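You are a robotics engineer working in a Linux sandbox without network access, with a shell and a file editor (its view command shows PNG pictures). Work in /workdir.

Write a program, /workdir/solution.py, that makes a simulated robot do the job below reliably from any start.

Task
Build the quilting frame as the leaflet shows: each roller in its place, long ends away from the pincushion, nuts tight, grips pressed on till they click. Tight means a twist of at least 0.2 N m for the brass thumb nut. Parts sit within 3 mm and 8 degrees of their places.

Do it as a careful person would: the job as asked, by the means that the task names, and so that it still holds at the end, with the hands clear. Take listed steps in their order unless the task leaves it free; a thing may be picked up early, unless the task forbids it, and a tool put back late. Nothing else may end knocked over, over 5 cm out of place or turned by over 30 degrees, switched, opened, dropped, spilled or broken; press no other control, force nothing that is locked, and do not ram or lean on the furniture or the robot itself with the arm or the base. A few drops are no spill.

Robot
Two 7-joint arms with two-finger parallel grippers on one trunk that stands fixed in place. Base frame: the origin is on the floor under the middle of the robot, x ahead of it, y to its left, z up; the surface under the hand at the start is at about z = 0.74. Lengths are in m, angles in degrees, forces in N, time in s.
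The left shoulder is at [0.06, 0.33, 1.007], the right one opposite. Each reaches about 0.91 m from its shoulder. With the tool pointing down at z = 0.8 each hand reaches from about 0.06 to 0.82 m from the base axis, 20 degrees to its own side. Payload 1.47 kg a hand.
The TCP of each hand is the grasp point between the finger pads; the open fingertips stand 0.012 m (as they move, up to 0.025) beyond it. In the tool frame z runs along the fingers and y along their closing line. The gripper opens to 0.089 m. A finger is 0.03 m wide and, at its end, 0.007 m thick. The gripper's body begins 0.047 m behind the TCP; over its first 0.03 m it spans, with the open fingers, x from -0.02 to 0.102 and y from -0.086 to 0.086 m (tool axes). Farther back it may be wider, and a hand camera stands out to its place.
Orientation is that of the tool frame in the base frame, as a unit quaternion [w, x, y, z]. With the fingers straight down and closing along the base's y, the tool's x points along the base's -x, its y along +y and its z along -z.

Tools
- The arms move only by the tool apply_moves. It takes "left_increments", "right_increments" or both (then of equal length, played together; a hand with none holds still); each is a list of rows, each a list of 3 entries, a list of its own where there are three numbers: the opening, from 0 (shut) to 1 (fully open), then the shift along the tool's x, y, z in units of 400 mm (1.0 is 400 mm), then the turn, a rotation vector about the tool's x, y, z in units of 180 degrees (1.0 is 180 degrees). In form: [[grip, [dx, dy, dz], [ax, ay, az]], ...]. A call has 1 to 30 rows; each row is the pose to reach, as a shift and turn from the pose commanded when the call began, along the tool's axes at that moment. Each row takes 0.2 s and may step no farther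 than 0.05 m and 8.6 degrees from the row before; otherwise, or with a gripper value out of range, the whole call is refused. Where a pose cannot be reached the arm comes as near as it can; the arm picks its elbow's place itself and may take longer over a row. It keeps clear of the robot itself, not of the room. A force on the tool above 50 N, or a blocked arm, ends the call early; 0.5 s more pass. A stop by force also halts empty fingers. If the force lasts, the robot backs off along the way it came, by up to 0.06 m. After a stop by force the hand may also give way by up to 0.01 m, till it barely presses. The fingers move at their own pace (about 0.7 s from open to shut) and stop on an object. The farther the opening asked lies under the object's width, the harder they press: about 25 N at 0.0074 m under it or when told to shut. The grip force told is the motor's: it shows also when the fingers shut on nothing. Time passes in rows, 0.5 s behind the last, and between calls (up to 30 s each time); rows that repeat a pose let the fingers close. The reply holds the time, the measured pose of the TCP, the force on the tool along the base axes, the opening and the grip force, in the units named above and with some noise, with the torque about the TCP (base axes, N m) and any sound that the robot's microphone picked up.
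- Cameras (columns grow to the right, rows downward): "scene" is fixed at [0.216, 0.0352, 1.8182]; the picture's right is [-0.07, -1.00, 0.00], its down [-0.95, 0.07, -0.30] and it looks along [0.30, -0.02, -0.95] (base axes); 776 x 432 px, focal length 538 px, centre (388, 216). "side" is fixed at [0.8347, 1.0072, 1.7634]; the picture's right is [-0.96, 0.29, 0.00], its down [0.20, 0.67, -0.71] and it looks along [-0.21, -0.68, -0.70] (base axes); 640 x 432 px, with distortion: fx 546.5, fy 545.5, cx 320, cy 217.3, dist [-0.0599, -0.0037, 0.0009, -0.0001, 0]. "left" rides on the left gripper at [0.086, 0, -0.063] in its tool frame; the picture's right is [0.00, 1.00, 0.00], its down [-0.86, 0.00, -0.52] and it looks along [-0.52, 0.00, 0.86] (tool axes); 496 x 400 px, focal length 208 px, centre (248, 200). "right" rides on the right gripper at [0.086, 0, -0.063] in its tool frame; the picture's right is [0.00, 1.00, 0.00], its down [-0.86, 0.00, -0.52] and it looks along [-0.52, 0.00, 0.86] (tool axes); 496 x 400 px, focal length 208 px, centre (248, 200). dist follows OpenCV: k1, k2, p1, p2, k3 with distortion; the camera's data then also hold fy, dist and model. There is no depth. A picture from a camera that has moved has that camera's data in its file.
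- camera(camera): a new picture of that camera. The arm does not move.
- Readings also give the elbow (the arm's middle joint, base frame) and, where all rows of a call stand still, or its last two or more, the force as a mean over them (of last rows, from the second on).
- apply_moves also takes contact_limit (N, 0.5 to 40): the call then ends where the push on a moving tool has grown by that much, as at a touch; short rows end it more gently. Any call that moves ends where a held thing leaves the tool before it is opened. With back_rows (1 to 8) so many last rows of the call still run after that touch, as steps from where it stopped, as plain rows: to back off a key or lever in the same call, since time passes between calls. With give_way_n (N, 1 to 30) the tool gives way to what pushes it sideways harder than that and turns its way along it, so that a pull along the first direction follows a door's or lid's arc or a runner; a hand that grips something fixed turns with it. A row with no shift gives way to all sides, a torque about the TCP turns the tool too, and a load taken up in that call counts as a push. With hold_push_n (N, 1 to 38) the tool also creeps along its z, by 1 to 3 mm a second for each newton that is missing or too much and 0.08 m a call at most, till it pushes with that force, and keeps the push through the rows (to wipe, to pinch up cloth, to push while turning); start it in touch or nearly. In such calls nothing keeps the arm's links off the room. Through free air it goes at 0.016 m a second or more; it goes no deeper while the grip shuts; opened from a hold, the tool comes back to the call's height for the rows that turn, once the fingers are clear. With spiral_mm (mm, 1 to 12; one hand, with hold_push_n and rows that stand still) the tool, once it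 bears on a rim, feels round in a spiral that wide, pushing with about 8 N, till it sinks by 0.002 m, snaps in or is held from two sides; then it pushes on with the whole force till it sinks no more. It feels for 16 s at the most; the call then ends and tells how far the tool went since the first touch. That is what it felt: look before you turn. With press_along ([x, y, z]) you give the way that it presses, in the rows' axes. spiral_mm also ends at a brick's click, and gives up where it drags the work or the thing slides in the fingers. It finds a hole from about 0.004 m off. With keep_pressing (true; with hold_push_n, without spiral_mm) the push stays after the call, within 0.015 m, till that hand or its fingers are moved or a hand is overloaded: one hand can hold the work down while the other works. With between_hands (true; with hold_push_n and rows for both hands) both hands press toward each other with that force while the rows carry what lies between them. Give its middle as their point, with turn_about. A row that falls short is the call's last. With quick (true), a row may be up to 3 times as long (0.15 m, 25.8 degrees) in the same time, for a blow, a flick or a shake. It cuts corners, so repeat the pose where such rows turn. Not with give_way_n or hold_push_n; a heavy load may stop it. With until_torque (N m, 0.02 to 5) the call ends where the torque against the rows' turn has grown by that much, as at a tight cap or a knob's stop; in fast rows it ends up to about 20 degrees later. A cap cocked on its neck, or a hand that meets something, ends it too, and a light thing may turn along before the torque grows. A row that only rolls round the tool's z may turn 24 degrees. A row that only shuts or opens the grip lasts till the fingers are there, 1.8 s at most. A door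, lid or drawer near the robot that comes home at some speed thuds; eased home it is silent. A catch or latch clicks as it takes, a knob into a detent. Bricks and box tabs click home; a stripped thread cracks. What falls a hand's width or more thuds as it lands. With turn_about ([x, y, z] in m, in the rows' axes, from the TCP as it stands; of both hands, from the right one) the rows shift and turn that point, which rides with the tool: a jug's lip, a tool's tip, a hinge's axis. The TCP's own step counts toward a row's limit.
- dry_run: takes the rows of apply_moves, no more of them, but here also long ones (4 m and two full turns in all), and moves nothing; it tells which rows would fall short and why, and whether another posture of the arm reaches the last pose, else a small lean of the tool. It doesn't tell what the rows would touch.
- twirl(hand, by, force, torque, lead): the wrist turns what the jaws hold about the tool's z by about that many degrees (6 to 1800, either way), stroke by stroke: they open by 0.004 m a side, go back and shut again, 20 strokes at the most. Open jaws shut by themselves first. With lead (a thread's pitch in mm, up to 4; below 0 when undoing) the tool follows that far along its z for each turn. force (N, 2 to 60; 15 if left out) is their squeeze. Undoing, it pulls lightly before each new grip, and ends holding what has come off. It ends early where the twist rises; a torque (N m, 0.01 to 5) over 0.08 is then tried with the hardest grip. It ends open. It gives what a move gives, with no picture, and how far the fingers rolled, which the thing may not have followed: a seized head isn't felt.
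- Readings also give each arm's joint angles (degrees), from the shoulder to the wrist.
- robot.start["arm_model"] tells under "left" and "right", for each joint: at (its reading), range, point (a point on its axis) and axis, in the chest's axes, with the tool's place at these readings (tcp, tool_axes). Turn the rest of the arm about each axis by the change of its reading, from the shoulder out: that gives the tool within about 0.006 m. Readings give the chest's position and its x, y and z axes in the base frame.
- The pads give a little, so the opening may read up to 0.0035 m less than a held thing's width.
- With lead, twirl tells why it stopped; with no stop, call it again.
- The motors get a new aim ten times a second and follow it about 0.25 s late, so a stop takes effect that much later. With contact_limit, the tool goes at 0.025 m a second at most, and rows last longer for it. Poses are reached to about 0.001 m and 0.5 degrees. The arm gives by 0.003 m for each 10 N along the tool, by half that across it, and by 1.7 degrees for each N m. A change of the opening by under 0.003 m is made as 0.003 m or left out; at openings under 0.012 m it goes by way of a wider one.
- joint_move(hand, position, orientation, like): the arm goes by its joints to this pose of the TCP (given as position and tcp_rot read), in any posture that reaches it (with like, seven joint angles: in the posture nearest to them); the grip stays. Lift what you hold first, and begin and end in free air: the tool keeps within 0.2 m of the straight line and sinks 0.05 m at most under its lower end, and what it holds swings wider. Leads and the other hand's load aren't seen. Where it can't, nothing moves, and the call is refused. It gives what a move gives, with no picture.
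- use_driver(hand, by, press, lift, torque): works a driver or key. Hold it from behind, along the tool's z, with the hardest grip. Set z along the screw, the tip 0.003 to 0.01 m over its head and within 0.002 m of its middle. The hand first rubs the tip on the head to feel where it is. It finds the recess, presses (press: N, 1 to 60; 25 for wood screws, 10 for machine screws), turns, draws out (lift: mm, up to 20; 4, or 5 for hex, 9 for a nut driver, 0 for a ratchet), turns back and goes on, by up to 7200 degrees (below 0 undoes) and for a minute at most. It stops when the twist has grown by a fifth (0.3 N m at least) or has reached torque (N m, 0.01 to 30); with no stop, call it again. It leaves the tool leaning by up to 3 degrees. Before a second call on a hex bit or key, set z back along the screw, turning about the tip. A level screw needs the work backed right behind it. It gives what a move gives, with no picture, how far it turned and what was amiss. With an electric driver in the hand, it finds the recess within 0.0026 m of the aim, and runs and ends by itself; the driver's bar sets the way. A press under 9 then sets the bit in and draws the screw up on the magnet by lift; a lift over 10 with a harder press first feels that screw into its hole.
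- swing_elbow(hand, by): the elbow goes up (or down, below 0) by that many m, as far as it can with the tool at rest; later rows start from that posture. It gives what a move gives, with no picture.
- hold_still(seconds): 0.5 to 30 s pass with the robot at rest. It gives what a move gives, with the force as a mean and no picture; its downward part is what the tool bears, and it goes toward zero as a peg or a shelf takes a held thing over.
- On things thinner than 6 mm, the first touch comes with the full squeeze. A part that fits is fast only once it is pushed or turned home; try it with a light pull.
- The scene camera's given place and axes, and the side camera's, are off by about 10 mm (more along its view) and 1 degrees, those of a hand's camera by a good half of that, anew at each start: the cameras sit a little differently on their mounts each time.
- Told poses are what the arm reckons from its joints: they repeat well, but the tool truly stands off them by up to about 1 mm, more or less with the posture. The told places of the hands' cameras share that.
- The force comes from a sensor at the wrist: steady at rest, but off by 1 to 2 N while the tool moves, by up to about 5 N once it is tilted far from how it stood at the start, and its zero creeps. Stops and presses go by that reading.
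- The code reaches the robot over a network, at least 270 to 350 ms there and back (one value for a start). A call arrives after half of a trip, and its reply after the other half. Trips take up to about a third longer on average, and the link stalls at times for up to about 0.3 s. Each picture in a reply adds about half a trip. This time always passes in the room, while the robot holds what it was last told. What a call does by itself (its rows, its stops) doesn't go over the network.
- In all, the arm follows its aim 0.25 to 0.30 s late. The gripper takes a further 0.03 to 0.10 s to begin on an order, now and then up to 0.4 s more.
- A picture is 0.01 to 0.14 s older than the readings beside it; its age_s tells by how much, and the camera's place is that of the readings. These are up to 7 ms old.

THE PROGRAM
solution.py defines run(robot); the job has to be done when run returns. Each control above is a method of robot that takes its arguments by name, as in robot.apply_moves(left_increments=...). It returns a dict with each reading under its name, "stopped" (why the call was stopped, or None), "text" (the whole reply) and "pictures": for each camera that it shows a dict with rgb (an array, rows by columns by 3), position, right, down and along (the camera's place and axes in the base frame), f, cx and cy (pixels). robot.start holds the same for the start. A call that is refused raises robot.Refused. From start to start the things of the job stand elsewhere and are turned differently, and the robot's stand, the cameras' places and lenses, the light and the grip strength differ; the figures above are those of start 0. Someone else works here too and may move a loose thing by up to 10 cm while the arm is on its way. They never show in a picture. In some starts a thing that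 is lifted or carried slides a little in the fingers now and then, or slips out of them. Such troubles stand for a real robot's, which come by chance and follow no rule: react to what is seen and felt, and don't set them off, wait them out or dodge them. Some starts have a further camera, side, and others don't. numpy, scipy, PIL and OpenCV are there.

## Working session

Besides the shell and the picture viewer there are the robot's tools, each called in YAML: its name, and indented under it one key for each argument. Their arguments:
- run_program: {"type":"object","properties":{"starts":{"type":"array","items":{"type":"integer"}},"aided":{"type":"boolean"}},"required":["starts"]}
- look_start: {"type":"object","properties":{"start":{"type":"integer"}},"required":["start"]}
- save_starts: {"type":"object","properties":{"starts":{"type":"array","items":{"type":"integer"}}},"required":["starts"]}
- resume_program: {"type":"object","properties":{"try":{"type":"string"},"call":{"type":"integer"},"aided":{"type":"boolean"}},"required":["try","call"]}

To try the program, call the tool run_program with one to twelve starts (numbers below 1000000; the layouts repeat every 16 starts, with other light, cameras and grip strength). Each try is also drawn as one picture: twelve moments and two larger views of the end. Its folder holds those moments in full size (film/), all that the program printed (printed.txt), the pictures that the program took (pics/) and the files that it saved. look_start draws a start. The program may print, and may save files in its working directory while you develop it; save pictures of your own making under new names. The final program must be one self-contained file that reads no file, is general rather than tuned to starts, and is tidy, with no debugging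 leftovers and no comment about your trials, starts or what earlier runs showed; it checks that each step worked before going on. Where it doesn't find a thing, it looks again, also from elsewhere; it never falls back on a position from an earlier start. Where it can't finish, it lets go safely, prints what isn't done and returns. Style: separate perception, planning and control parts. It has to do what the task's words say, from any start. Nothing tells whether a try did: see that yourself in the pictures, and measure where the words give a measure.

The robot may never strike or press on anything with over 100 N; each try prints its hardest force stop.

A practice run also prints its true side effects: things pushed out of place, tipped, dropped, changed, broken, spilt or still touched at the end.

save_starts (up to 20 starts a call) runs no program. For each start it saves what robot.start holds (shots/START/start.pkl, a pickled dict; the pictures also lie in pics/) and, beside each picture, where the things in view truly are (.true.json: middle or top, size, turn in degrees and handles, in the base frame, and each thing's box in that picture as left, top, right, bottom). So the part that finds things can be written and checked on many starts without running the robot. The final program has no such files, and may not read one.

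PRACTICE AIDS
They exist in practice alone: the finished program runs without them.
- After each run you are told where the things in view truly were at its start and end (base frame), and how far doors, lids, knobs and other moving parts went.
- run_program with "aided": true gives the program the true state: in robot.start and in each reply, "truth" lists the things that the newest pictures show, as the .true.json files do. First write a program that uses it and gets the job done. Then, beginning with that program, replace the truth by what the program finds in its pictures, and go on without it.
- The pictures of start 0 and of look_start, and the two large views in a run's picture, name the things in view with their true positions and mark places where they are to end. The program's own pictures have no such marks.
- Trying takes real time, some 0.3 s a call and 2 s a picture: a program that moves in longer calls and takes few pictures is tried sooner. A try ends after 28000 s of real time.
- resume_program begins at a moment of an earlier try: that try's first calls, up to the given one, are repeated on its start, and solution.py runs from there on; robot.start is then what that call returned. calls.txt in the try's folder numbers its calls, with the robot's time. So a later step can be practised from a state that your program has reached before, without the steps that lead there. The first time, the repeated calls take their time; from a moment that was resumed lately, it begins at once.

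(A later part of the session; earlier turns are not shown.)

```bash
cd /workdir; cat src/1_geometry.py src/2_models.py
```

```text
"""Builds the quilting frame: legs, cheeks, rollers, top bars, nuts, grips and pincushion.

The file has five parts: geometry, the models of the parts and the hand, perception (pictures to
poses), planning (poses to grasps and arm postures) and control (moves and the steps of the job).
Lengths are in metres, angles in degrees, and poses are 4 x 4 matrices in the robot's base frame.
"""
import contextlib
import functools
import itertools
from dataclasses import dataclass, field, replace

import cv2
import numpy as np
from scipy.spatial import KDTree
from scipy.spatial.transform import Rotation

cv2.setNumThreads(1)

# ======================================================================================
# Geometry
# ======================================================================================

X, Y, Z = np.eye(3)
ORIGIN = np.zeros(3)


def unit(v):
    v = np.asarray(v, float)
    return v / np.maximum(np.linalg.norm(v, axis=-1, keepdims=True), 1e-12)


def norm(v):
    return float(np.linalg.norm(v))


def turn(axis, degrees):
    """The rotation matrix of a turn about an axis."""
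    return cv2.Rodrigues(unit(axis) * np.radians(degrees))[0]


def turn_vector(rotation):
    return Rotation.from_matrix(rotation).as_rotvec(degrees=True)


def angle_between(a, b):
    return float(np.degrees(np.arccos(np.clip(unit(a) @ unit(b), -1, 1))))


def shortest_turn(a, b):
    """The smallest rotation that takes the direction a to b."""
    axis = np.cross(a, b)
    if norm(axis) < 1e-9:
        axis = np.cross(a, X if abs(unit(a)[0]) < 0.9 else Y)
    return turn(axis, angle_between(a, b))


def heading(v):
    return float(np.degrees(np.arctan2(v[1], v[0])))


def wrap(degrees):
    return (degrees + 180) % 360 - 180


def make_pose(position=(0, 0, 0), rotation=np.eye(3)):
    pose = np.eye(4)
    pose[:3, :3], pose[:3, 3] = rotation, position
    return pose


def inverse(pose):
    return make_pose(-pose[:3, :3].T @ pose[:3, 3], pose[:3, :3].T)


def carry(pose, points):
    """Points given in the frame of a pose, expressed in that pose's parent frame."""
    return np.asarray(points, float) @ pose[:3, :3].T + pose[:3, 3]


def shifted(pose, shift):
    return make_pose(pose[:3, 3] + shift, pose[:3, :3])


def turned(pose, rotation, about):
    return make_pose(about + rotation @ (pose[:3, 3] - about), rotation @ pose[:3, :3])


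def between(a, b, share):
    """The pose at a share of the straight way from a to b."""
    twist = turn_vector(b[:3, :3] @ a[:3, :3].T)
    return make_pose(a[:3, 3] + share * (b[:3, 3] - a[:3, 3]), turn(twist, share * norm(twist)) @ a[:3, :3])


def gap(a, b):
    """The distance and the angle between two poses."""
    return norm(a[:3, 3] - b[:3, 3]), norm(turn_vector(a[:3, :3].T @ b[:3, :3]))


def nearest_on_way(poses, point):
    """The pose on the straight pieces between poses that lies nearest to a point."""
    found = []
    for a, b in zip(poses, poses[1:]):
        piece = b[:3, 3] - a[:3, 3]
        found.append(between(a, b, np.clip((point - a[:3, 3]) @ piece / max(piece @ piece, 1e-12), 0, 1)))
    return min(found, key=lambda pose: norm(pose[:3, 3] - point))


class Solid:
    """A box, or a cylinder along one of the axes, between two corners."""

    def __init__(self, low, high, axis=None):
        self.centre = (np.array(low, float) + high) / 2
        self.half = np.abs(np.array(high, float) - low) / 2
        self.axis = axis
        self.across = [i for i in range(3) if i != axis]

    def hides(self, eye, points, skin=0.0004):
        """Whether the solid, less a thin skin, stands between the eye and each point."""
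        o, d, half = eye - self.centre, points - eye + 1e-12, self.half - skin
        slabs = np.sort([(-half - o) / d, (half - o) / d], axis=0)
        near, far = slabs[0].max(-1), slabs[1].min(-1)
        if self.axis is not None:
            o, d = o[self.across], d[:, self.across]
            a, b = (d * d).sum(-1), d @ o
            root = np.sqrt(np.maximum(b * b - a * (o @ o - half[self.across[0]] ** 2), 0))
            near, far = np.maximum(near, (-b - root) / a), np.minimum(far, (-b + root) / a)
        return (near < far) & (near < 1) & (far > 0)

    def corners(self):
        """Points whose convex hull is the solid."""
        if self.axis is None:
            return self.centre + self.half * np.array(list(itertools.product((-1, 1), repeat=3)))
        ring = circle_directions(self.axis, 20)
        return self.centre + self.half * np.r_[ring + np.eye(3)[self.axis], ring - np.eye(3)[self.axis]]

    def skin(self, spacing):
        """Points spread over the surface."""
        grid = [np.linspace(-1, 1, max(2, int(np.ceil(2 * h / spacing)) + 1)) for h in self.half]
        p = np.stack(np.meshgrid(*grid), -1).reshape(-1, 3)
        p = p[np.abs(p).max(1) == 1]
        if self.axis is not None:
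            p[:, self.across] /= np.maximum(1, np.linalg.norm(p[:, self.across], axis=1, keepdims=True))
        return self.centre + self.half * p


def circle_directions(axis, count):
    a = np.linspace(0, 2 * np.pi, count, endpoint=False)
    return np.roll(np.c_[np.zeros(count), np.cos(a), np.sin(a)], axis, 1)


class Shape:
    """Solids, with the edges that show in a picture: points, tangents and the two faces that meet."""

    def __init__(self, spacing=0.002):
        self.spacing = spacing
        self.solids, self.flanks, self.balls = [], [], []
        self.edges = np.zeros((0, 4, 3))

    def _add(self, *columns):
        self.edges = np.r_[self.edges, np.stack(np.broadcast_arrays(*columns), 1)]

    def _along(self, a, b, spacing=None):
        count = max(1, round(norm(np.subtract(b, a)) / (spacing or self.spacing)))
        return a + np.subtract(b, a) * (np.arange(count)[:, None] + 0.5) / count

    def line(self, a, b, face, other_face):
        self._add(self._along(np.array(a, float), b), unit(np.subtract(b, a)), face, other_face)
        return self

    def circle(self, centre, radius, face, hole=False):
        """The rim of a round face, or of a hole in a face."""
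        out = circle_directions(int(np.argmax(np.abs(face))), max(16, round(2 * np.pi * radius / self.spacing)))
        self._add(centre + radius * out, np.cross(face, out), face, face if hole else out)
        return self

    def rod(self, centre, axis, start, end, radius, rims=(True, True), spacing=None):
        """A cylinder along a coordinate axis, from start to end on that axis."""
        along = np.eye(3)[axis]
        a, b = centre + along * start, centre + along * end
        self.solids.append(Solid(a - radius * (1 - along), b + radius * (1 - along), axis))
        self.flanks.append((self._along(a, b, spacing), along, radius))
        for point, face, shown in zip((a, b), (-along, along), rims):
            if shown:
                self.circle(point, radius, face)
        return self

    def ball(self, centre, radius, half_height):
        """A ball that is flattened along z; a stack of discs within it stands for its bulk."""
        self.balls.append((centre, np.array([radius, radius, half_height])))
        for angle in np.radians([15, 35, 55, 75]):
            half = 0.98 * self.balls[-1][1] * (np.cos(angle), np.cos(angle), np.sin(angle))
            self.solids.append(Solid(centre - half, centre + half, 2))
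        return self

    def prism(self, profile, half_width):
        """The edges of an anticlockwise (x, z) polygon that is drawn out along y."""
        corners = [np.array([x, 0, z]) for x, z in profile]
        sides = list(zip(corners, corners[1:] + corners[:1]))
        faces = [unit(np.cross(Y, b - a)) for a, b in sides]
        for k, (a, b) in enumerate(sides):
            self.line(a - half_width * Y, a + half_width * Y, faces[k], faces[k - 1])
            for side in (Y, -Y):
                self.line(a + half_width * side, b + half_width * side, faces[k], side)
        return self

    def block(self, half_length, half_width, height):
        self.solids.append(Solid((-half_length, -half_width, 0), (half_length, half_width, height)))
        profile = [(-half_length, 0), (half_length, 0), (half_length, height), (-half_length, height)]
        return self.prism(profile, half_width)

    def include(self, other, pose):
        """Adds another shape, at a pose that keeps its axes along the axes of this one."""
        rotation = np.round(pose[:3, :3])
        self.edges = np.r_[self.edges, other.edges @ rotation.T + np.outer((1, 0, 0, 0), pose[:3, 3])]
        self.flanks += [(carry(pose, spine), rotation @ along, radius) for spine, along, radius in other.flanks]
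        self.balls += [(carry(pose, centre), np.abs(rotation @ radii)) for centre, radii in other.balls]
        for solid in other.solids:
            axis = None if solid.axis is None else int(np.argmax(np.abs(rotation[:, solid.axis])))
            self.solids.append(Solid(carry(pose, solid.centre - solid.half), carry(pose, solid.centre + solid.half), axis))
        return self

    def outline(self, eye):
        """The points and tangents of the edges that can be seen from an eye in the shape's frame."""
        points, tangents, face, other_face = self.edges.transpose(1, 0, 2)
        sight = unit(eye - points)
        facing = np.maximum((sight * face).sum(1), (sight * other_face).sum(1)) > 0.03
        points, tangents = [points[facing]], [tangents[facing]]
        for spine, along, radius in self.flanks:
            toward = eye - spine[0] - along * ((eye - spine[0]) @ along)
            c = radius / max(norm(toward), 1e-9)
            if c < 0.7:
                for side in (1, -1):
                    out = c * unit(toward) + side * np.sqrt(1 - c * c) * np.cross(along, unit(toward))
                    points.append(spine + radius * out)
                    tangents.append(np.tile(side * along, (len(spine), 1)))
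        for centre, radii in self.balls:
            toward = (eye - centre) / radii
            out, c = circle_directions(2, 64) @ shortest_turn(Z, toward).T, 1 / max(norm(toward), 1)
            points.append(centre + radii * (c * unit(toward) + np.sqrt(1 - c * c) * out))
            tangents.append(unit(radii * np.cross(toward, out)))
        points, tangents = np.concatenate(points), np.concatenate(tangents)
        seen = ~self.hides(eye, points)
        return points[seen], tangents[seen]

    def hides(self, eye, points, skin=0.0004):
        hidden = np.zeros(len(points), bool)
        for solid in self.solids:
            hidden |= solid.hides(eye, points, skin)
        return hidden

    def corners(self):
        return np.concatenate([solid.corners for solid in self.solids])

    def middle(self):
        corners = self.corners() if self.solids else self.edges[:, 0]
        return (corners.min(0) + corners.max(0)) / 2


# ======================================================================================
# Models of the hand and of the parts
# ======================================================================================

FULL_OPENING = 0.0888
TOLD_MOUNT = make_pose((0.086, 0, -0.063), turn(Y, -31.12) @ turn(Z, 90))
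# Straight stretches of the outline of one open finger, in mm in the tool frame.
FINGER_LINES = (((-12.46, 43.54, -23), (-12.46, 43.54, 6)), ((-9, 43.86, 10.06), (10.5, 43.86, 10.06)),
                ((16.07, 47, 9.66), (16.07, 50.3, 9.66)), ((17.27, 50.14, 8.5), (17.27, 50.14, -3.5)),
                ((10.11, 56.46, -8), (10.11, 56.46, -24)))


def tip_length(opening):
    """How far the fingertips stand beyond the TCP: they swing on parallel links."""
    return np.sqrt(0.055 ** 2 - (opening / 2 - 0.009) ** 2) - 0.031


def finger_solids(opening):
    """Pads, fingers and links of both sides, in the tool frame."""
    y, z = opening / 2, tip_length(opening)
    one_side = (((-0.016, y, z - 0.017), (0.016, y + 0.007, z)),
                ((-0.016, y, z - 0.040), (0.016, y + 0.012, z - 0.017)),
                ((-0.019, y + 0.001, z - 0.055), (0.019, y + 0.027, z - 0.038)),
                ((-0.020, max(0.012, y - 0.02), -0.085), (0.020, max(0.062, y + 0.042), z - 0.055)))
    return [Solid(np.multiply(low, (1, s, 1)), np.multiply(high, (1, s, 1))) for low, high in one_side for s in (1, -1)]


HOUSING = Solid((-0.039, -0.062, -0.150), (0.039, 0.062, -0.080))
PALM_SOLIDS = (HOUSING, Solid((-0.020, -0.045, -0.085), (0.020, 0.045, -0.047)),
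               Solid((-0.046, -0.046, -0.250), (0.046, 0.046, -0.150), 2),
               Solid((0.066, -0.020, -0.090), (0.106, 0.020, -0.045)),
               Solid((0.035, -0.010, -0.150), (0.095, 0.010, -0.090)))

TABLE, MAT = 0.740, 0.746  # heights of the two surfaces that loose parts lie on
BOARD, LEG, CHEEK, BAR, NUT, GRIP = 0.020, 0.040, 0.034, 0.012, 0.015, 0.0204  # heights of the parts
STUD_TOP = 0.122
NUT_START = 0.005  # how high over its seat a nut meets the thread
# The base's frame: its origin is under the board's middle, and x points away from the ring.
STUD_X, STUD_Y = (-0.080, 0.140), 0.0782
RING_X = -0.130
NOTCH_PITCH, NOTCH = 0.046, 0.012
AXLE_Z = BOARD + LEG + CHEEK - NOTCH + 0.005
SHORT_END, LONG_END = 0.1225, 0.1365  # from the middle of a roller's body
ROLLER_X, GRIP_SOCKET, RACK_LIFT = 0.030, 0.0115, 0.008
MAT_HALF = np.array([0.163, 0.418])
BOARD_HALF = np.array([0.160, 0.095])


def base_shape():
    shape = Shape(0.003).block(*BOARD_HALF, BOARD - 0.002)
    # The board's lower edges merge with its shadow.
    shape.edges = shape.edges[shape.edges[:, 0, 2] > 0.001]
    for x, y in itertools.product(STUD_X, (STUD_Y, -STUD_Y)):
        shape.rod(np.array([x, y, 0]), 2, BOARD, STUD_TOP, 0.0028, (False, False))
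    return shape.circle(np.array([RING_X, 0, BOARD + 0.0023]), 0.0252, Z)


def cheek_shape():
    ends = [0.0925] + [x + d for x in (NOTCH_PITCH, 0, -NOTCH_PITCH) for d in (NOTCH / 2, -NOTCH / 2)] + [-0.0925]
    teeth = list(zip(ends[::2], ends[1::2]))
    top = [p for a, b in teeth for p in ((a, CHEEK - NOTCH), (a, CHEEK), (b, CHEEK), (b, CHEEK - NOTCH))]
    shape = Shape().prism([(-0.0925, 0), (0.0925, 0)] + top[1:-1], 0.010)
    shape.solids = [Solid((-0.0925, -0.010, 0), (0.0925, 0.010, CHEEK - NOTCH))]
    shape.solids += [Solid((a, -0.010, 0), (b, 0.010, CHEEK)) for a, b in teeth]
    return bored(shape, (STUD_Y, -STUD_Y), CHEEK, 0.0035)


def bored(shape, places, height, radius):
    for x in places:
        shape.circle(x * X + height * Z, radius, Z, hole=True).circle(x * X, radius, -Z, hole=True)
    return shape


def roller_shape():
    shape = Shape(0.003).rod(ORIGIN, 0, -0.089, 0.089, 0.013)
    shape.rod(ORIGIN, 0, -0.0987, -0.089, 0.012, (True, False)).rod(ORIGIN, 0, 0.089, 0.0987, 0.012, (False, True))
    return shape.rod(ORIGIN, 0, -SHORT_END, -0.0987, 0.005, (True, False)).rod(ORIGIN, 0, 0.0987, LONG_END, 0.005, (False, True))


def nut_shape():
    shape = Shape(0.0012).rod(ORIGIN, 2, 0.005, NUT, 0.0125).rod(ORIGIN, 2, 0, 0.005, 0.008, (True, False))
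    return bored(shape, [0], NUT, 0.0034)


def grip_shape():
    return Shape(0.0015).rod(ORIGIN, 2, 0, 0.0172, 0.0156).rod(ORIGIN, 2, 0.0172, GRIP, 0.0134, (False, True))


def rack_shape():
    shape = Shape()
    shape.solids = [Solid((x - 0.008, -0.090, -0.021), (x + 0.008, 0.090, 0)) for x in (-0.060, 0.060)]
    return shape


@dataclass(frozen=True, eq=False)
class Rest:
    """A way for a part to lie."""
    rotation: np.ndarray
    period: float = 360  # the turn about the vertical after which it looks the same; 0 for any turn
    handicap: float = 0.0  # by how much it has to fit a picture better than the usual way
    lift: float = 0.0  # how high over the ground something holds it
    at_step: bool = False  # only where the ground has a step
    mark: Shape = None  # an edge that has to show
    roll: float = 0  # by how much a long part has fallen over
    propped: bool = False  # on something else, and so askew


@dataclass(frozen=True, eq=False)
class Kind:
    """A kind of part. Its z axis is up as it stands, and the jaws close on it along its y axis."""
    name: str
    count: int
    shape: Shape
    colour: str
    width: float
    bite: float  # the height of the point between the pads
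    depth: float  # how far the fingertips should pass that point
    rests: tuple
    long: bool = False  # long along x; the others are round about z
    coloured: slice = field(default_factory=lambda: slice(None))  # which solids have the colour
    fallen: tuple = None  # of a long part that has fallen over: its upright kind, and that kind's frame in this one

    @property
    def upright(self):
        return self.fallen[0] if self.fallen else self

    def middle(self):
        corners = np.concatenate([solid.corners for solid in self.shape.solids[self.coloured]])
        return (corners.min(0) + corners.max(0)) / 2


@functools.lru_cache(maxsize=None)
def fallen_over(kind, roll):
    """A long part on its side or its back counts as a kind of its own, whose z axis is up again."""
    if not roll:
        return kind
    _, width, height = np.ptp(kind.shape.corners() @ turn(X, roll).T, axis=0)
    frame = make_pose(height / 2 * Z - turn(X, roll) @ kind.middle, turn(X, roll))
    return replace(kind, shape=Shape().include(kind.shape, frame), width=width, bite=0.55 * height, depth=0.007,
                   rests=(Rest(np.eye(3)),), fallen=(kind, frame))


def propped_rests(kind):
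    """The ways for a long part to lie across something."""
    return [Rest(turn(Y, slope), 360, rest.handicap + 0.05, lift, roll=rest.roll, propped=True)
            for rest in kind.rests if not rest.lift and rest.roll < 180
            for slope, lift in itertools.product((0, 8, -8, 16, -16), (0, 0.02))]


STANDING, FLAT = Rest(np.eye(3), 0), Rest(np.eye(3), 180)
SOCKET = Shape(0.001).circle(ORIGIN, 0.005, -Z, hole=True)
BASE, RACK = base_shape(), rack_shape()
RING = Solid((RING_X - 0.026, -0.026, BOARD), (RING_X + 0.026, 0.026, BOARD + 0.005), 2)
LEGS = Kind("leg", 4, bored(Shape(0.0012).rod(ORIGIN, 2, 0, LEG, 0.0108), [0], LEG, 0.0036), "walnut",
            0.0216, 0.029, 0.008, (STANDING, Rest(turn(Y, 90), 180, 0.03)))
CHEEKS = Kind("cheek", 2, cheek_shape(), "beech", 0.020, 0.018, 0.009,
              (FLAT, Rest(np.eye(3), 360, 0.04, roll=90), Rest(np.eye(3), 180, 0.10, roll=180)), long=True)
ROLLERS = tuple(Kind(f"{colour} roller", 1, roller_shape(), colour, 0.026, 0.0, 0.007,
                     (Rest(np.eye(3), lift=RACK_LIFT), Rest(np.eye(3), 360, 0.04)), long=True, coloured=slice(1))
                for colour in ("blue", "white", "green"))
BARS = Kind("bar", 2, bored(Shape().block(0.0925, 0.010, BAR), (STUD_Y, -STUD_Y), BAR, 0.0035), "walnut",
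            0.020, 0.008, 0.005, (FLAT, Rest(np.eye(3), 180, 0.05, roll=90)), long=True)
NUTS = Kind("nut", 4, nut_shape(), "brass", 0.0256, 0.010, 0.007,
            (STANDING, Rest(turn(Y, 90), 360, 0.04), Rest(turn(Y, 180), 0, 0.04), Rest(turn(Y, 44), 360, 0.04),
             Rest(turn(Y, 22), 360, 0.06, at_step=True)))
GRIPS = Kind("grip", 3, grip_shape(), "black", 0.0316, 0.013, 0.006,
             (STANDING, Rest(turn(Y, 90), 360, 0.08), Rest(turn(Y, 180), 0, -0.08, mark=SOCKET)))
PINCUSHION = Kind("pincushion", 1, Shape(0.0015).rod(ORIGIN, 2, 0, 0.0187, 0.020).ball(0.024 * Z, 0.019, 0.014), "red",
                  0.040, 0.014, 0.006, (STANDING, Rest(turn(Y, 90), 360, 0.08)), coloured=slice(1, None))
KINDS = ROLLERS + (CHEEKS, BARS, PINCUSHION, LEGS, NUTS, GRIPS)


@dataclass(frozen=True, eq=False)
class Seat:
    """The place of a part on the frame. The part goes on against its own z axis."""
    kind: Kind
    pose: np.ndarray  # in the base's frame
    entry: float  # how far short of its place the part first meets the frame
    drop: float  # how far short of its place it may be let go
    landmark: Shape  # what to aim by, in the base's frame


def studs_shape(places, above):
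    shape = Shape(0.001)
    for x, y in places:
        if above < 0.095:
            shape.rod(np.array([x, y, 0]), 2, above, 0.099, 0.0025, (False, False), 0.003)
        shape.rod(np.array([x, y, 0]), 2, max(above, 0.101), STUD_TOP - 0.001, 0.003, (False, True))
    return shape


def leaflet_steps():
    """The seats of the parts, step by step as the leaflet shows them."""
    studs = list(itertools.product(STUD_X, (STUD_Y, -STUD_Y)))
    cheek_z, bar_z, nut_z = np.cumsum([BOARD + LEG, CHEEK, BAR])

    def on_stud(kind, z, drop):
        return [Seat(kind, make_pose((x, y, z)), STUD_TOP - z, drop, studs_shape([(x, y)], max(z, 0.07))) for x, y in studs]

    def on_two_studs(kind, z, drop):
        return [Seat(kind, make_pose((x, 0, z), turn(Z, 90)), STUD_TOP - z, drop, studs_shape([(x, STUD_Y), (x, -STUD_Y)], max(z, 0.07)))
                for x in STUD_X]

    cheeks = on_two_studs(CHEEKS, cheek_z, 0.003)
    notches = Shape().include(CHEEKS.shape, cheeks[0].pose).include(CHEEKS.shape, cheeks[1].pose)
    rollers = [Seat(kind, make_pose((ROLLER_X, y, AXLE_Z)), 0.019, 0.003, notches) for kind, y in zip(ROLLERS, (NOTCH_PITCH, 0, -NOTCH_PITCH))]
    grips = [Seat(GRIPS, roller.pose @ make_pose((LONG_END - GRIP_SOCKET, 0, 0), turn(Y, 90)), GRIP_SOCKET, 0.0,
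                  Shape(0.0008).rod(roller.pose[:3, 3], 0, 0.121, LONG_END, 0.005, (False, True))) for roller in rollers]
    ring = Shape(0.002).circle(np.array([RING_X, 0, BOARD + 0.0023]), 0.0252, Z)
    pincushion = Seat(PINCUSHION, make_pose((RING_X, 0, BOARD)), 0.005, 0.002, ring)
    return [on_stud(LEGS, BOARD, 0.016), cheeks, rollers, on_two_studs(BARS, bar_z, 0.007), on_stud(NUTS, nut_z, 0.007), grips, [pincushion]]
```

```bash
cd /workdir; cat src/8_job.py | head -330
```

```text
class Crew:
    """Both arms, and how they get about without touching anything."""

    def __init__(self, robot, scene):
        self.scene = scene
        self.arms = left, right = Arm(robot, "left"), Arm(robot, "right")
        left.other, right.other = right, left

    def swing(self, arm, joints, pose=None):
        arm.rise()
        if not arm.held and arm.asked_opening < FULL_OPENING:
            arm.set_opening(FULL_OPENING)
        route = Room(self.scene).route(arm, joints)
        if route is None:
            raise Setback(f"the {arm.side} arm has no clear way")
        for via in route[:-1]:
            arm.swing_to(via)
        arm.swing_to(joints, pose)

    def go_home(self, arm):
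        if np.abs(arm.joints - arm.home).max() > 8:
            self.swing(arm, arm.home)

    def travel(self, arm, pose, joints):
        if not arm.other.engaged:
            self.go_home(arm.other)
        with contextlib.suppress(Refusal):
            return self.swing(arm, joints, pose)
        try:
            self.go_home(arm)
            self.swing(arm, joints, pose)
        except Refusal:
            arm.refused.append(joints)
            raise

    def look_at(self, point, toward=0, height=0.25, arms=None):
        """Brings the arm that gets there best over a point, and gives that arm."""
        room = Room(self.scene)
        plans = {arm: plan_look(room, arm, point, toward, height) for arm in arms or self.arms}
        arm = min(plans, key=lambda arm: plans[arm][0])
        if plans[arm][0] >= IMPOSSIBLE:
            raise Setback("no camera gets over a place")
        self.travel(arm, *plans[arm][1:])
        return arm

    def come_clear(self):
        """Frees the hands from whatever they were at, and lifts them."""
        for arm in self.arms:
            arm.engaged = False
            arm.loosen()
            arm.rise()


class Scout:
    """Takes the hand cameras to where things can be seen."""

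    def __init__(self, robot, crew):
        self.crew, self.scene = crew, crew.scene
        self.pictures = {arm: [robot.start["pictures"][arm.side]] for arm in crew.arms}
        self.angles = itertools.cycle((0, 50, -50, 20, 85, -25, -85))  # headings to look from

    def calibrated_views(self):
        for arm, pictures in self.pictures.items():
            arm.mount = calibrate_mount(pictures)
        return [View(picture, arm.mount, FULL_OPENING, arm.side) for arm, pictures in self.pictures.items() for picture in pictures[1:]]

    def first_picture(self, arm, pose):
        """Takes a picture from high up. The right elbow, which may be near a wall, is drawn in before the hand turns."""
        drawn_in = [make_pose(pose[:3, 3] + (0.04, 0.04, 0), arm.pose[:3, :3])] if arm.side == "right" else []
        for target in drawn_in + [pose]:
            with contextlib.suppress(Setback):
                arm.swing_to(first_posture(arm, target), target)
        self.pictures[arm].append(arm.picture())

    def survey(self):
        """Finds how the cameras sit, then the mat, the base and the loose parts."""
        scene, (left, right) = self.scene, self.crew.arms
        for ahead, height, tilt in ((0.42, 1.05, 31), (0.46, 1.14, 31), (0.40, 1.12, 20), (0.48, 1.08, 38)):
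            for arm, y in ((left, 0.28), (right, -0.20)):
                self.first_picture(arm, make_pose((ahead, y, height), tool_rotation(0, tilt)))
            views = self.calibrated_views()
            if scene.find_mat(views) and scene.find_base(views):
                break
        else:
            raise Setback("the mat and the base are not to be seen")
        for arm in (right, left):
            arm.home = plan_home(Room(scene), arm)
        for arm, y in ((left, 0.33), (left, 0.12), (right, -0.10), (right, -0.31)):
            with contextlib.suppress(Setback):
                self.pictures[arm].append(self.crew.look_at(carry(scene.mat, (-0.15, y, 0)), arms=[arm]).picture())
        views = self.calibrated_views()
        scene.find_mat(views)
        scene.find_base(views)
        scene.find_parts(views)

    def search(self, kinds, everywhere):
        """Looks where a part was last seen, or all over the table, till no part of these kinds is missing."""
        scene, views = self.scene, []
        start = scene.mat[:3, 3] if scene.last_seen is None else scene.last_seen
        spots = [carry(scene.mat, (x, y, 0)) for x in (-0.15, 0.04) for y in (0.38, 0.13, -0.13, -0.38)]
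        spots = sorted(spots, key=lambda spot: norm(spot - start)) * everywhere
        for point in [start] * 2 * (scene.last_seen is not None) + spots:
            if all(scene.missing(kind) <= 0 for kind in kinds):
                break
            with contextlib.suppress(Setback):
                views = [self.crew.look_at(point * (1, 1, 0) + MAT * Z, next(self.angles)).look()] + views[:2]
                scene.track_frame(views[0])
                scene.forget_moved(views[0])
                scene.find_parts(views)
                if CHEEKS in kinds and scene.missing(CHEEKS) > 0:
                    scene.find_by_outline(views[0], CHEEKS)
        scene.last_seen = None

    def find_frame(self):
        """Makes sure of where the frame stands, from high up."""
        scene, views = self.scene, []
        for y, toward in ((0, 0), (0.1, 30), (-0.1, -30)):
            views.append(self.crew.look_at(scene.base[:3, 3] + (-0.06, y, 0), toward, 0.36).look())
            if scene.track_frame(views[-1]) or scene.find_base(views):
                return
        raise Setback("the base is not to be seen")

    def inspect(self, seat, allowed):
        """How far short of its seat a part is at the least, as seen from up to three sides; None if it is not there."""
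        heights = []
        for toward in (0, 70, -70):
            with contextlib.suppress(Setback):
                point = carry(self.scene.base, seat.pose[:3, 3])
                view = self.crew.look_at(point - turn(Z, toward) @ X * 0.05, toward, 0.17).look()
                self.scene.track_frame(view)
                height = self.scene.height_over_seat(view, seat)
                heights += [] if height is None else [height]
            if heights and min(heights) <= allowed:
                break
        return min(heights, default=None)


class Porter:
    """Takes parts from the table and sets them down on it."""

    def __init__(self, crew):
        self.crew, self.scene = crew, crew.scene
        self.origins = []  # where the held part came from, if it can go back there

    def sight_part(self, transfer):
        """Looks at a part from far and from near, and gives the transfer as it has to be for what was seen."""
        scene, arm, part, pick = self.scene, transfer.arm, transfer.part, transfer.pick
        self.crew.travel(arm, pick.above, pick.joints)
        far = arm.look()
        scene.forget_moved(far)
        scene.find_parts([far])
        if part not in scene.loose:
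            raise Setback(f"a {part.kind.name} is not where it was")
        clearance = Room(scene).lifts([pick.tool], hand_points(FULL_OPENING))[0, -1] + 0.012
        arm.move(shifted(pick.tool, np.clip(clearance, 0.045, pick.above[2, 3] - pick.tool[2, 3]) * Z), wait=2)
        others = [other for other in scene.loose if other is not part]
        seen = Examination(scene, [arm.look(), far], part.kind.upright, part.middle(), others).best(heading(part.pose[:3, 0]), part)
        if seen is None or seen.score < STILL_THERE:
            scene.loose.remove(part)
            raise Setback(f"a {part.kind.name} is not where it was")
        part.kind, part.pose = seen.kind, seen.pose
        revised = plan_transfer(Room(scene, part), [arm], part, transfer.goal, keep=pick.tool)
        if revised is None or revised.cost > transfer.cost + 20 or np.any(np.greater(gap(revised.pick.tool, pick.tool), (0.025, 25))):
            raise Setback(f"a {part.kind.name} lies otherwise than it seemed")
        return revised

    @staticmethod
    def close_on(arm, kind, opening):
        """Shuts the fingers, and opens them again if what they find is not as wide as the part."""
        arm.set_opening(0)
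        found = abs(arm.opening - kind.width + 0.001) < 0.004
        if not found:
            arm.set_opening(max(opening, arm.opening + 0.006))
        return found

    def grasp(self, transfer):
        """Comes down round a part and closes on it. A touch does no harm if the pads are deep enough by then."""
        arm, part, pick = transfer.arm, transfer.part, transfer.pick
        arm.move(make_pose((*pick.tool[:2, 3], arm.pose[2, 3]), pick.tool[:3, :3]), opening=pick.opening, wait=2)
        if arm.move(pick.tool, step=0.005, contact_limit=4):
            if arm.pose[2, 3] - pick.tool[2, 3] > max(0.003, part.kind.depth - pick.raised - 0.001):
                raise Setback(f"the hand met something over a {part.kind.name}")
            arm.shift(0.001 * Z)
        hold = inverse(arm.pose) @ pick.tool @ pick.hold
        hold[1, 3] = 0
        self.scene.loose.remove(part)
        if not self.close_on(arm, part.kind, pick.opening):
            raise Setback(f"the hand did not close on a {part.kind.name}")
        arm.held = Part(part.kind, hold)

    def take(self, transfer):
        """Takes a part and lifts it. Gives the visit with which it is to be put at its goal."""
        arm, self.scene.last_seen = transfer.arm, transfer.part.middle()
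        try:
            transfer = self.sight_part(transfer)
            self.grasp(transfer)
        except Setback:
            self.scene.misses.append(transfer.pick.tool)
            raise
        on_frame = self.scene.ground(transfer.part.middle()) > MAT
        self.origins = [] if on_frame else [transfer.part.pose]
        if on_frame:
            arm.rise()
        else:
            arm.move(shifted(arm.pose, 0.008 * Z), *plan_lift(Room(self.scene), arm))
        if not arm.held:
            self.scene.loose.append(transfer.part)
            raise Setback(f"a {transfer.part.kind.name} is stuck")
        return transfer.place

    def set_down(self, arm, goal, place):
        """Puts the held part on a free spot of the mat."""
        kind = arm.held.kind
        self.crew.travel(arm, place.above, place.joints)
        view = arm.look()
        arm.held.pose = held_pose(view, arm.held)
        self.scene.forget_moved(view, arm.held)
        tool = shifted(aligned(arm.pose, arm.held, goal.pose), place.raised * Z)
        arm.move(shifted(tool, 0.05 * Z))
        if arm.move(shifted(tool, -0.001 * Z), step=0.005, contact_limit=3) and arm.pose[2, 3] > tool[2, 3] + 0.009:
            self.scene.misses.append(tool)
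            self.origins = []
            raise Setback(f"the spot for a {kind.name} is not free")
        self.scene.loose.append(Part(kind, goal.pose))
        arm.let_go()

    def put_away(self, arm):
        """Sets the held part down on a free spot that is easy to get at."""
        plan = plan_put_away(Room(self.scene), arm, self.origins)
        if plan is None:
            raise Setback(f"there is no free spot for a {arm.held.kind.name}")
        self.set_down(arm, *plan)

    def hand_over(self, arm, giving):
        """Holds a fallen part out to the other hand, which takes it the right way up and sets it down."""
        other, taking, (kind, frame) = arm.other, giving.onward, arm.held.kind.fallen
        self.crew.travel(arm, giving.tool, giving.joints)
        arm.engaged = True
        self.crew.travel(other, taking.above, taking.joints)
        arm.held.pose = held_pose(arm.look(), arm.held)
        pose = arm.pose @ arm.held.pose @ frame
        tool = shifted(taking.tool, carry(pose, (held_at(kind, taking.hold), 0, 0)) - carry(taking.tool @ taking.hold, (held_at(kind, taking.hold), 0, 0)))
        other.move(tool @ make_pose(-0.04 * Z), opening=taking.opening)
        if other.move(tool, step=0.005, contact_limit=4) or not self.close_on(other, kind, taking.opening):
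            other.move(taking.above)
            raise Setback(f"the {kind.name} was not handed over")
        other.held, arm.held, arm.engaged = Part(kind, inverse(other.pose) @ pose), None, False
        arm.set_opening(giving.opening)
        arm.shift(-HANDOVER_STAND_OFF * arm.pose[:3, 2])
        self.put_away(other)


def search_pattern(pitch, stretch, count):
    """Offsets on a square grid, the likeliest first. The aim is less sure, by a stretch, along the line of sight."""
    offsets = pitch * np.array(list(itertools.product(range(-5, 6), repeat=2)))
    return offsets[np.argsort(((offsets / (stretch, 1)) ** 2).sum(1), kind="stable")[:count]]


class Fitter:
    """Puts held parts on the frame."""

    def __init__(self, crew, scout):
        self.crew, self.scout, self.scene = crew, scout, crew.scene

    def aim(self, arm, seat):
        """Sees the held part and its seat in one picture, and gives the tool's pose with the part on the seat."""
        view = arm.look()
        arm.held.pose = held_pose(view, arm.held)
        hiding = [(seat.kind.shape, view.tool @ arm.held.pose)]
        if not self.scene.track_frame(view, hiding):
            raise FrameLost("the base is not where it was")
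        return aligned(arm.pose, arm.held, self.scene.locate(view, seat, hiding))

    @staticmethod
    def feel_in(arm, tool, way, entry, depth, pattern):
        """Taps round the aim till the part goes on by a depth, and gives the aim that worked."""
        across = unit(np.cross(np.cross(way, tool[:3, 1]), way))
        along, level = np.cross(way, across), entry
        for a, b in pattern:
            aim = shifted(tool, a * along + b * across)
            back = shifted(arm.pose, (level + 0.0025 - (arm.pose[:3, 3] - tool[:3, 3]) @ way) * way)
            inward = [shifted(aim, d * way) for d in np.arange(level + 0.0025, entry - depth - 0.0014, -0.0015)]
            if not arm.play([back, inward[0]] + inward, contact_limit=2.5):
                return aim
            reached = (arm.pose[:3, 3] - tool[:3, 3]) @ way
            if reached < entry - depth + 0.002:
                return aim
            level = max(reached, entry - 0.002)
        arm.shift(0.015 * way, step=0.005)
        raise Setback(f"the {arm.held.kind.name} does not go on")

    @staticmethod
    def slide_home(arm, tool):
        """Lowers a part that has gone on; where it binds, the hand gives way to the side."""
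        for limit in (4, 5, 7, 10):
            free = arm.force
            if not arm.move(tool, step=0.005, contact_limit=limit) or arm.pose[2, 3] - tool[2, 3] < 0.003:
                return
            tool = shifted(tool, np.clip(0.0005 * (arm.force - free), -0.0015, 0.0015) * (1, 1, 0))
        raise Setback(f"the {arm.held.kind.name} binds")

    def lower_on(self, arm, seat, tool):
        """Puts a part on from above and lets it go."""
        kind = seat.kind
        arm.move(make_pose((*tool[:2, 3], arm.pose[2, 3]), tool[:3, :3]), step=0.01)
        if kind in ROLLERS + (PINCUSHION,):
            if arm.move(shifted(tool, (seat.entry + 0.016) * Z), step=0.005, wait=2, contact_limit=4):
                raise Setback(f"the {kind.name} met something on its way down")
            tool = self.aim(arm, seat)
        arm.move(shifted(tool, (seat.entry + 0.005) * Z), step=0.005, contact_limit=3)
        if kind in ROLLERS:
            tool = self.feel_in(arm, tool, Z, seat.entry, seat.entry - 0.001, search_pattern(0.0015, 2, 21))
        elif kind is PINCUSHION:
            tool = self.feel_in(arm, tool, Z, seat.entry, seat.entry - 0.002, search_pattern(0.0025, 1.5, 13))
        else:
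            tool = self.feel_in(arm, tool, Z, seat.entry, min(0.010, seat.entry - 0.009), search_pattern(0.0012, 1.8, 33))
        raised = Room(self.scene).squeeze([tool], kind.width + 0.006)[0][0]
        self.slide_home(arm, shifted(tool, (seat.drop if kind is NUTS else min(raised, seat.drop)) * Z))
        arm.let_go()

    @contextlib.contextmanager
    def backed(self, arm, seat, way):
        """Has the other hand stand behind the short end of the roller that a grip goes on."""
        other, arm.engaged = arm.other, True
        backstop = plan_backstop(Room(self.scene), other, self.scene.base @ make_pose((ROLLER_X, seat.pose[1, 3], AXLE_Z)))
        if backstop is None:
            raise Setback("no hand can back the roller")
        self.crew.travel(other, backstop.above, backstop.joints)
```

```bash
cd /workdir; cat src/8_job.py | tail -n +331; cat src/7_arm.py
```

```text
        other.set_opening(0)
        other.move(shifted(backstop.tool, 0.03 * Z))
        try:
            if other.move(backstop.tool, step=0.005, contact_limit=4):
                raise Setback("the hand met something behind the roller")
            if not other.shift(0.022 * way, step=0.0015, contact_limit=2):
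                raise Setback("the hand did not find the roller's short end")
            yield
        finally:
            arm.engaged = False
            other.shift(-0.012 * way, step=0.005)
            other.rise()

    def press_on(self, arm, seat, tool, way):
        """Presses a grip on its axle till it clicks, and lets it go."""
        with self.backed(arm, seat, way):
            ready = shifted(tool, (seat.entry + 0.018) * way)
            arm.move(make_pose((*ready[:2, 3], arm.pose[2, 3]), ready[:3, :3]))
            if arm.move(ready, step=0.005, wait=2, contact_limit=4):
                raise Setback("the grip met something on its way down")
            tool = self.aim(arm, seat)
            arm.move(shifted(tool, (seat.entry + 0.005) * way), step=0.005, contact_limit=3)
            self.feel_in(arm, tool, way, seat.entry, 0.007, search_pattern(0.0014, 2.1, 37))
            try:
                if not any(arm.press(way, force) for force in (22, 28, 33)):
                    print("A grip was pressed on without a click being heard.")
            finally:
                arm.let_go(way)

    def plan(self, arm, seat):
        place = plan_place(Room(self.scene), arm, arm.held, seat_goal(self.scene, seat))
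        if place is None:
            raise Setback(f"the {seat.kind.name} cannot be put on as it is held")
        return place

    def bring(self, arm, seat, place, way):
        """Takes the held part over its seat and aims. If either has shifted, the hand comes to it anew."""
        for _ in range(3):
            self.crew.travel(arm, place.above, place.joints)
            arm.move(first_look(place.tool, arm.held, way), step=0.005, wait=3, contact_limit=4)
            try:
                tool = self.aim(arm, seat)
                if np.all(np.less(gap(tool, place.tool), (0.02, 8))):
                    return tool
            except FrameLost:
                self.scout.find_frame()
            place = self.plan(arm, seat)
        raise Setback(f"the {seat.kind.name} does not line up with its seat")

    def check(self, arm, seat):
        """Sees that a part is on its seat. One that hangs above it counts as loose again."""
        scene, allowed = self.scene, 0.015 if seat.kind is NUTS else 0.005
        view = arm.look()
        scene.track_frame(view, [(seat.kind.shape, scene.base @ seat.pose)])
        height = scene.height_over_seat(view, seat)
        if height is None or height > allowed:
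            height = self.scout.inspect(seat, allowed)
        if height is None:
            scene.last_seen = carry(scene.base, seat.pose[:3, 3])
            raise Setback(f"the {seat.kind.name} is not on its seat")
        if height > allowed and seat.kind is not GRIPS:
            scene.loose.append(Part(seat.kind, shifted(scene.base @ seat.pose, height * Z)))
            raise Setback(f"the {seat.kind.name} hangs above its seat")
        scene.filled.append(seat)

    def fit(self, arm, seat, place):
        """Puts the held part on its seat, with a fresh look and plan after a setback, and checks that it is there."""
        for _ in range(2):
            way = self.scene.base[:3, :3] @ seat.pose[:3, 2]
            tool = self.bring(arm, seat, place, way)
            try:
                self.press_on(arm, seat, tool, way) if seat.kind is GRIPS else self.lower_on(arm, seat, tool)
            except Setback as setback:
                print(f"Setback: {setback}.")
                self.crew.come_clear()
            if not arm.held:
                return self.check(arm, seat)
            place = self.plan(arm, seat)
        raise Setback(f"the {seat.kind.name} has to be taken anew")


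class NutRunner:
    """Runs a nut down its stud, stroke by stroke, till it bears the twist that is asked for."""
    PITCH, TIGHT, MOST_TURNS = 0.001, 0.22, 9

    def __init__(self, crew, seat):
        self.crew, self.scene, self.seat = crew, crew.scene, seat
        self.nut = self.seat_point() + NUT_START * Z
        self.strokes = plan_strokes(Room(self.scene, seat), crew.arms, self.seat_point())
        if self.strokes is None:
            raise Setback("no hand can turn a nut")
        self.arm, self.toward = self.strokes.arm, self.strokes.middle

    def seat_point(self):
        return carry(self.scene.base, self.seat.pose[:3, 3])

    def pose(self, toward, rise=0.0):
        return shifted(stroke_pose(self.nut, toward, self.strokes.tilt), rise * Z)

    def swivel(self, end, opening, pause, rise=0.0, lead=0.0, **options):
        """Waits so many rows for the fingers, and then turns about the stud. Tells whether a twist ended the turn."""
        start, step = self.toward, 20 if self.strokes.tilt == 0 else 12
        headings = np.linspace(start, end, 2 + int(abs(end - start) / step))
        rows = [self.pose(toward, rise + lead * (toward - start) / 360) for toward in headings]
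        stopped = self.arm.play(rows[:1] * pause + rows[1:], opening, quick=True, **options)
        self.toward = end + wrap(heading(np.cross(self.arm.pose[:3, 1], -Z)) - end)
        return stopped

    def swivel_back(self, rise=0.0, height_spread=0.002):
        """Turns the open hand back to where a stroke begins, and sees the nut from both ends of the way."""
        self.swivel(self.toward, STROKE_OPENING, 3, rise)
        views = [self.arm.look()]
        self.swivel(self.strokes.first, STROKE_OPENING, 0, rise)
        self.arm.play([self.arm.pose] * 2)
        self.nut = locate_nut(views + [self.arm.look()], self.nut, height_spread)

    def approach(self):
        """Brings the open fingers down round the nut."""
        arm, strokes, rise = self.arm, self.strokes, 0.022
        above = travel_pose(self.pose(self.toward))
        cost, joints = Room(self.scene).posture(arm, above, strokes.joints, 30)
        self.crew.travel(arm, above, joints if cost < IMPOSSIBLE else strokes.joints)
        arm.move(self.pose(self.toward, rise), opening=STROKE_OPENING, wait=2)
        if not self.scene.track_frame(arm.look()):
            raise FrameLost("the base is not where it was")
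        self.nut = self.seat_point() + NUT_START * Z
        self.swivel(max(strokes.last, strokes.first - 90), STROKE_OPENING, 0, rise)
        self.swivel_back(rise, 0.004)
        self.nut[2] = min(self.nut[2], self.seat_point()[2] + NUT_START)
        arm.move(self.pose(self.toward, rise))
        if arm.move(self.pose(self.toward), step=0.005, contact_limit=4) and gap(arm.pose, self.pose(self.toward))[0] > 0.003:
            raise Setback("the hand met something at a nut")

    def run_down(self):
        """Turns till the twist ends a stroke with the nut down on the bar. Every few strokes it looks where the nut is."""
        first, last, lowest = self.strokes.first, self.strokes.last, self.seat_point()[2]
        for count in range(int(self.MOST_TURNS * 360 / (first - last))):
            twisted = self.swivel(last, 0, 3, lead=self.PITCH, until_torque=self.TIGHT)
            self.nut[2] = max(self.nut[2] - self.PITCH * (first - self.toward) / 360, lowest - 0.001)
            if count % 4 and not twisted:
                self.swivel(first, STROKE_OPENING, 2)
                continue
            self.swivel_back()
            if twisted and self.nut[2] < lowest + 0.0025:
                return
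        raise Setback("a nut does not come tight")

    def run(self):
        """Does the nut up. A last stroke, in which the pads slip, gives it all the twist that they can."""
        self.approach()
        self.run_down()
        self.swivel(max(self.strokes.last, self.toward - 70), 0, 4)
        self.swivel(self.toward, STROKE_OPENING, 4)
        self.arm.shift(0.03 * Z, step=0.01, wait=2)
        self.scene.track_frame(self.arm.look())


class Job:
    """Does the steps of the leaflet in their order."""

    def __init__(self, robot):
        self.scene, self.steps = Scene(), leaflet_steps()
        self.crew = Crew(robot, self.scene)
        self.scout = Scout(robot, self.crew)
        self.porter, self.fitter = Porter(self.crew), Fitter(self.crew, self.scout)
        self.tight = []  # the seats of the nuts that are done up

    def open_seats(self, seats):
        return [seat for seat in seats if seat not in self.scene.filled]

    def persist(self, action, done, patience):
        """Repeats an action till something is done, and tells whether it is."""
        setback = None
        while patience > 0 and not done():
            try:
                if setback:
                    self.recover(setback)
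                setback = None
                action()
            except Setback as trouble:
                print(f"Setback: {trouble}.")
                setback, patience = trouble, patience - trouble.gravity
        return done()

    def recover(self, setback):
        """Frees and empties the hands, and makes sure of what a setback has put in doubt."""
        if isinstance(setback, Slip):
            self.scene.last_seen = setback.point
        self.empty_hands()
        if isinstance(setback, FrameLost):
            self.scout.find_frame()

    def empty_hands(self):
        self.crew.come_clear()
        for arm in self.crew.arms:
            if arm.held:
                self.porter.put_away(arm)

    def next_transfer(self, seats):
        """Plans the next transfer, and looks for parts as far as it has to. What cannot be taken is looked at afresh."""
        scene, kinds = self.scene, {seat.kind for seat in seats}
        for everywhere in (False, True):
            self.scout.search(kinds, everywhere)
            transfer = plan_next(scene, self.crew.arms, seats)
            if transfer:
                return transfer
            scene.loose = [part for part in scene.loose if part.kind.upright not in kinds]
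        raise Impasse(f"no {seats[0].kind.name} can be taken")

    def move_a_part(self, seats):
        """Takes one part to one of these seats, or to a spot from which it can get there."""
        transfer = self.next_transfer(self.open_seats(seats))
        arm, goal, place = transfer.arm, transfer.goal, self.porter.take(transfer)
        if place.onward:
            self.porter.hand_over(arm, place)
        elif goal.seat:
            self.fitter.fit(arm, goal.seat, place)
        else:
            self.porter.set_down(arm, goal, place)

    def do_up(self, seat):
        NutRunner(self.crew, seat).run()
        self.tight.append(seat)

    def build(self):
        self.scout.survey()
        for seats in self.steps:
            if not self.persist(functools.partial(self.move_a_part, seats), lambda: not self.open_seats(seats), 10 + 2 * len(seats)):
                return
            for seat in seats if seats[0].kind is NUTS else ():
                if not self.persist(functools.partial(self.do_up, seat), lambda: seat in self.tight, 3):
                    self.crew.come_clear()

    def withdraw(self):
        """Lets go safely and takes the hands away."""
        if self.scene.base is not None:
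            self.persist(self.empty_hands, lambda: not any(arm.held for arm in self.crew.arms), 3)
            for arm in self.crew.arms:
                with contextlib.suppress(Setback):
                    arm.loosen()
                    self.crew.go_home(arm)

    def undone(self):
        seats = [seat for seats in self.steps for seat in seats]
        lacking = [f"a {seat.kind.name} is not on" for seat in self.open_seats(seats)]
        return lacking + ["a nut is not tight" for seat in seats if seat.kind is NUTS and seat not in self.tight]


def run(robot):
    job = Job(robot)
    try:
        job.build()
    except Setback as setback:
        print(f"The job cannot go on: {setback}.")
    finally:
        job.withdraw()
    print(f"Not done: {', '.join(job.undone())}." if job.undone() else "The frame is built.")


# ======================================================================================
# Control
# ======================================================================================

class Setback(Exception):
    """A step did not work; it may be tried again."""
    gravity = 1  # how much of the patience with a step it uses up


class Refusal(Setback):
    """The robot would not make a move."""


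class Slip(Setback):
    """A part has left the hand at a point."""

    def __init__(self, message, point):
        super().__init__(message)
        self.point = point


class FrameLost(Setback):
    """The frame does not show where it was."""


class Impasse(Setback):
    """No part for a step can be found and taken."""
    gravity = 4


class Arm:
    """Moves one arm and keeps its latest readings."""

    def __init__(self, robot, side):
        self.robot, self.side = robot, side
        self.kinematics = Kinematics(robot.start, side)
        self.mount = TOLD_MOUNT
        self.asked_opening = FULL_OPENING
        self.held = None  # the part in the hand, with its pose in the tool's frame
        self.other = None
        self.engaged = False  # whether it has to stay where it is while the other arm works
        self.refused = []  # postures that the robot would not go to
        self.read(robot.start)
        self.home = self.joints
        self.free_force = self.force  # what the sensor read when the hand was last in free air

    def read(self, reply):
        def own(name):
            return np.array(reply[f"{self.side}_{name}"])

        self.pose = make_pose(own("position"), Rotation.from_quat(np.roll(own("tcp_rot"), -1)).as_matrix())
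        self.joints, self.opening = own("joint angles"), float(own("opening"))
        self.force, self.torque = own("ft_force"), own("torque")
        self.heard = " ".join(line for line in reply["text"].splitlines() if line.startswith("heard"))

    def call(self, control, **arguments):
        """Runs a control of the robot and tells why it was stopped, if it was."""
        try:
            reply = getattr(self.robot, control)(**arguments)
        except self.robot.Refused as refusal:
            raise Refusal(f"the {self.side} arm refused a move: {refusal}") from refusal
        self.read(reply)
        if reply["stopped"]:
            self.other.read(reply)
        if self.held and self.opening < self.held.kind.width - 0.007:
            lost, self.held = self.held, None
            raise Slip(f"the {lost.kind.name} slipped out of the {self.side} hand", carry(self.pose, lost.middle()))
        return reply["stopped"]

    def load_points(self):
        return carry(self.held.pose, part_points(self.held.kind)) if self.held else np.zeros((0, 3))

    def row(self, pose, opening):
        step = inverse(self.pose) @ pose
        return [float(np.clip(opening / FULL_OPENING, 0, 1)), (step[:3, 3] / 0.4).tolist(), (turn_vector(step[:3, :3]) / 180).tolist()]

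    def send(self, poses, **options):
        return self.call("apply_moves", **{f"{self.side}_increments": [self.row(pose, self.asked_opening) for pose in poses]}, **options)

    def play(self, poses, opening=None, **options):
        """Plays one row for each pose. Tells whether it ended at a touch or a twist; any other stop is a setback."""
        self.asked_opening = self.asked_opening if opening is None else opening
        for k in range(0, len(poses), 30):
            start, rows = self.pose, poses[k:k + 30]
            stopped = self.send(rows, **options)
            if stopped and "row's line" in stopped:
                self.pose = nearest_on_way([start] + rows, self.pose[:3, 3])
            if stopped and "contact_limit" not in options and not ("until_torque" in options and "torque" in stopped):
                raise Setback(f"the {self.side} arm was {stopped}")
            if stopped:
                return True
            if gap(self.pose, rows[-1])[0] > 0.012:
                raise Setback(f"the {self.side} arm fell short")
            self.pose = rows[-1]
        return False

    def move(self, *targets, step=0.025, wait=0, **options):
        """Goes straight from pose to pose, by a step a row at most, and then waits for so many rows."""
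        poses = []
        for start, target in zip((self.pose,) + targets, targets):
            distance, angle = gap(start, target)
            count = max(1, int(np.ceil(max(distance / step, angle / 7))))
            poses += [between(start, target, (k + 1) / count) for k in range(count)]
        return self.play(poses + poses[-1:] * wait, **options)

    def shift(self, by, **options):
        return self.move(shifted(self.pose, by), **options)

    def set_opening(self, opening):
        self.play([self.pose] * 2, opening)

    def press(self, way, force):
        """Pushes against a way with a force and takes the push back again. Tells whether something clicked."""
        idle = self.force
        self.send([self.pose] * 15, hold_push_n=force, press_along=(self.pose[:3, :3].T @ -way).tolist())
        clicked = "snap" in self.heard or "click" in self.heard
        for _ in range(6):
            push = (self.force - idle) @ way
            if push > 2:
                self.send([shifted(self.pose, 0.0007 * push * share * way) for share in (0.33, 0.67, 1, 1)])
        return clicked

    def let_go(self, way=Z):
        """Opens a little and draws back."""
        self.held = None
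        self.set_opening(self.opening + 0.006)
        self.shift(0.03 * way, step=0.01, wait=2)

    def loosen(self):
        """Opens the fingers a little if they squeeze something that is not theirs to carry."""
        if not self.held and self.opening > self.asked_opening + 0.003:
            self.set_opening(self.opening + 0.008)

    def rise(self):
        """Goes straight up till the hand and its load can pass over everything. A load that is stuck is let go."""
        start, above = self.pose, travel_pose(self.pose, self.load_points())
        if above[2, 3] < start[2, 3] + 0.002:
            return
        first = shifted(start, min(0.006, above[2, 3] - start[2, 3]) * Z)
        if not self.held:
            self.move(first, above)
        elif self.move(first, wait=2) or self.free_force[2] - self.force[2] > 5 or self.move(above, step=0.005, contact_limit=5):
            self.shift(-0.002 * Z)
            self.let_go()
            self.rise()

    def joint_move(self, joints, pose):
        quaternion = np.roll(Rotation.from_matrix(pose[:3, :3]).as_quat(), 1)
        return self.call("joint_move", hand=self.side, position=pose[:3, 3].tolist(), orientation=quaternion.tolist(), like=joints.tolist())

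    def swing_to(self, joints, pose=None, halvings=2):
        """Goes to a posture by the joints, in shorter swings if need be, and back again if something is in the way."""
        before = self.joints, self.pose
        pose = self.kinematics.forward(joints) if pose is None else pose
        try:
            stopped = self.joint_move(joints, pose)
        except Refusal:
            if not halvings:
                raise
            self.swing_to((self.joints + joints) / 2, None, halvings - 1)
            return self.swing_to(joints, pose, halvings - 1)
        if stopped:
            self.joint_move(*before)
        if stopped or gap(self.pose, pose)[0] > 0.012:
            raise Setback(f"the {self.side} arm did not arrive: {stopped}")
        self.pose, self.free_force = pose, self.force

    def picture(self):
        return self.robot.camera(camera=self.side)["pictures"][self.side]

    def look(self):
        view = View(self.picture(), self.mount, self.opening, self.side)
        self.pose = view.tool
        return view
```

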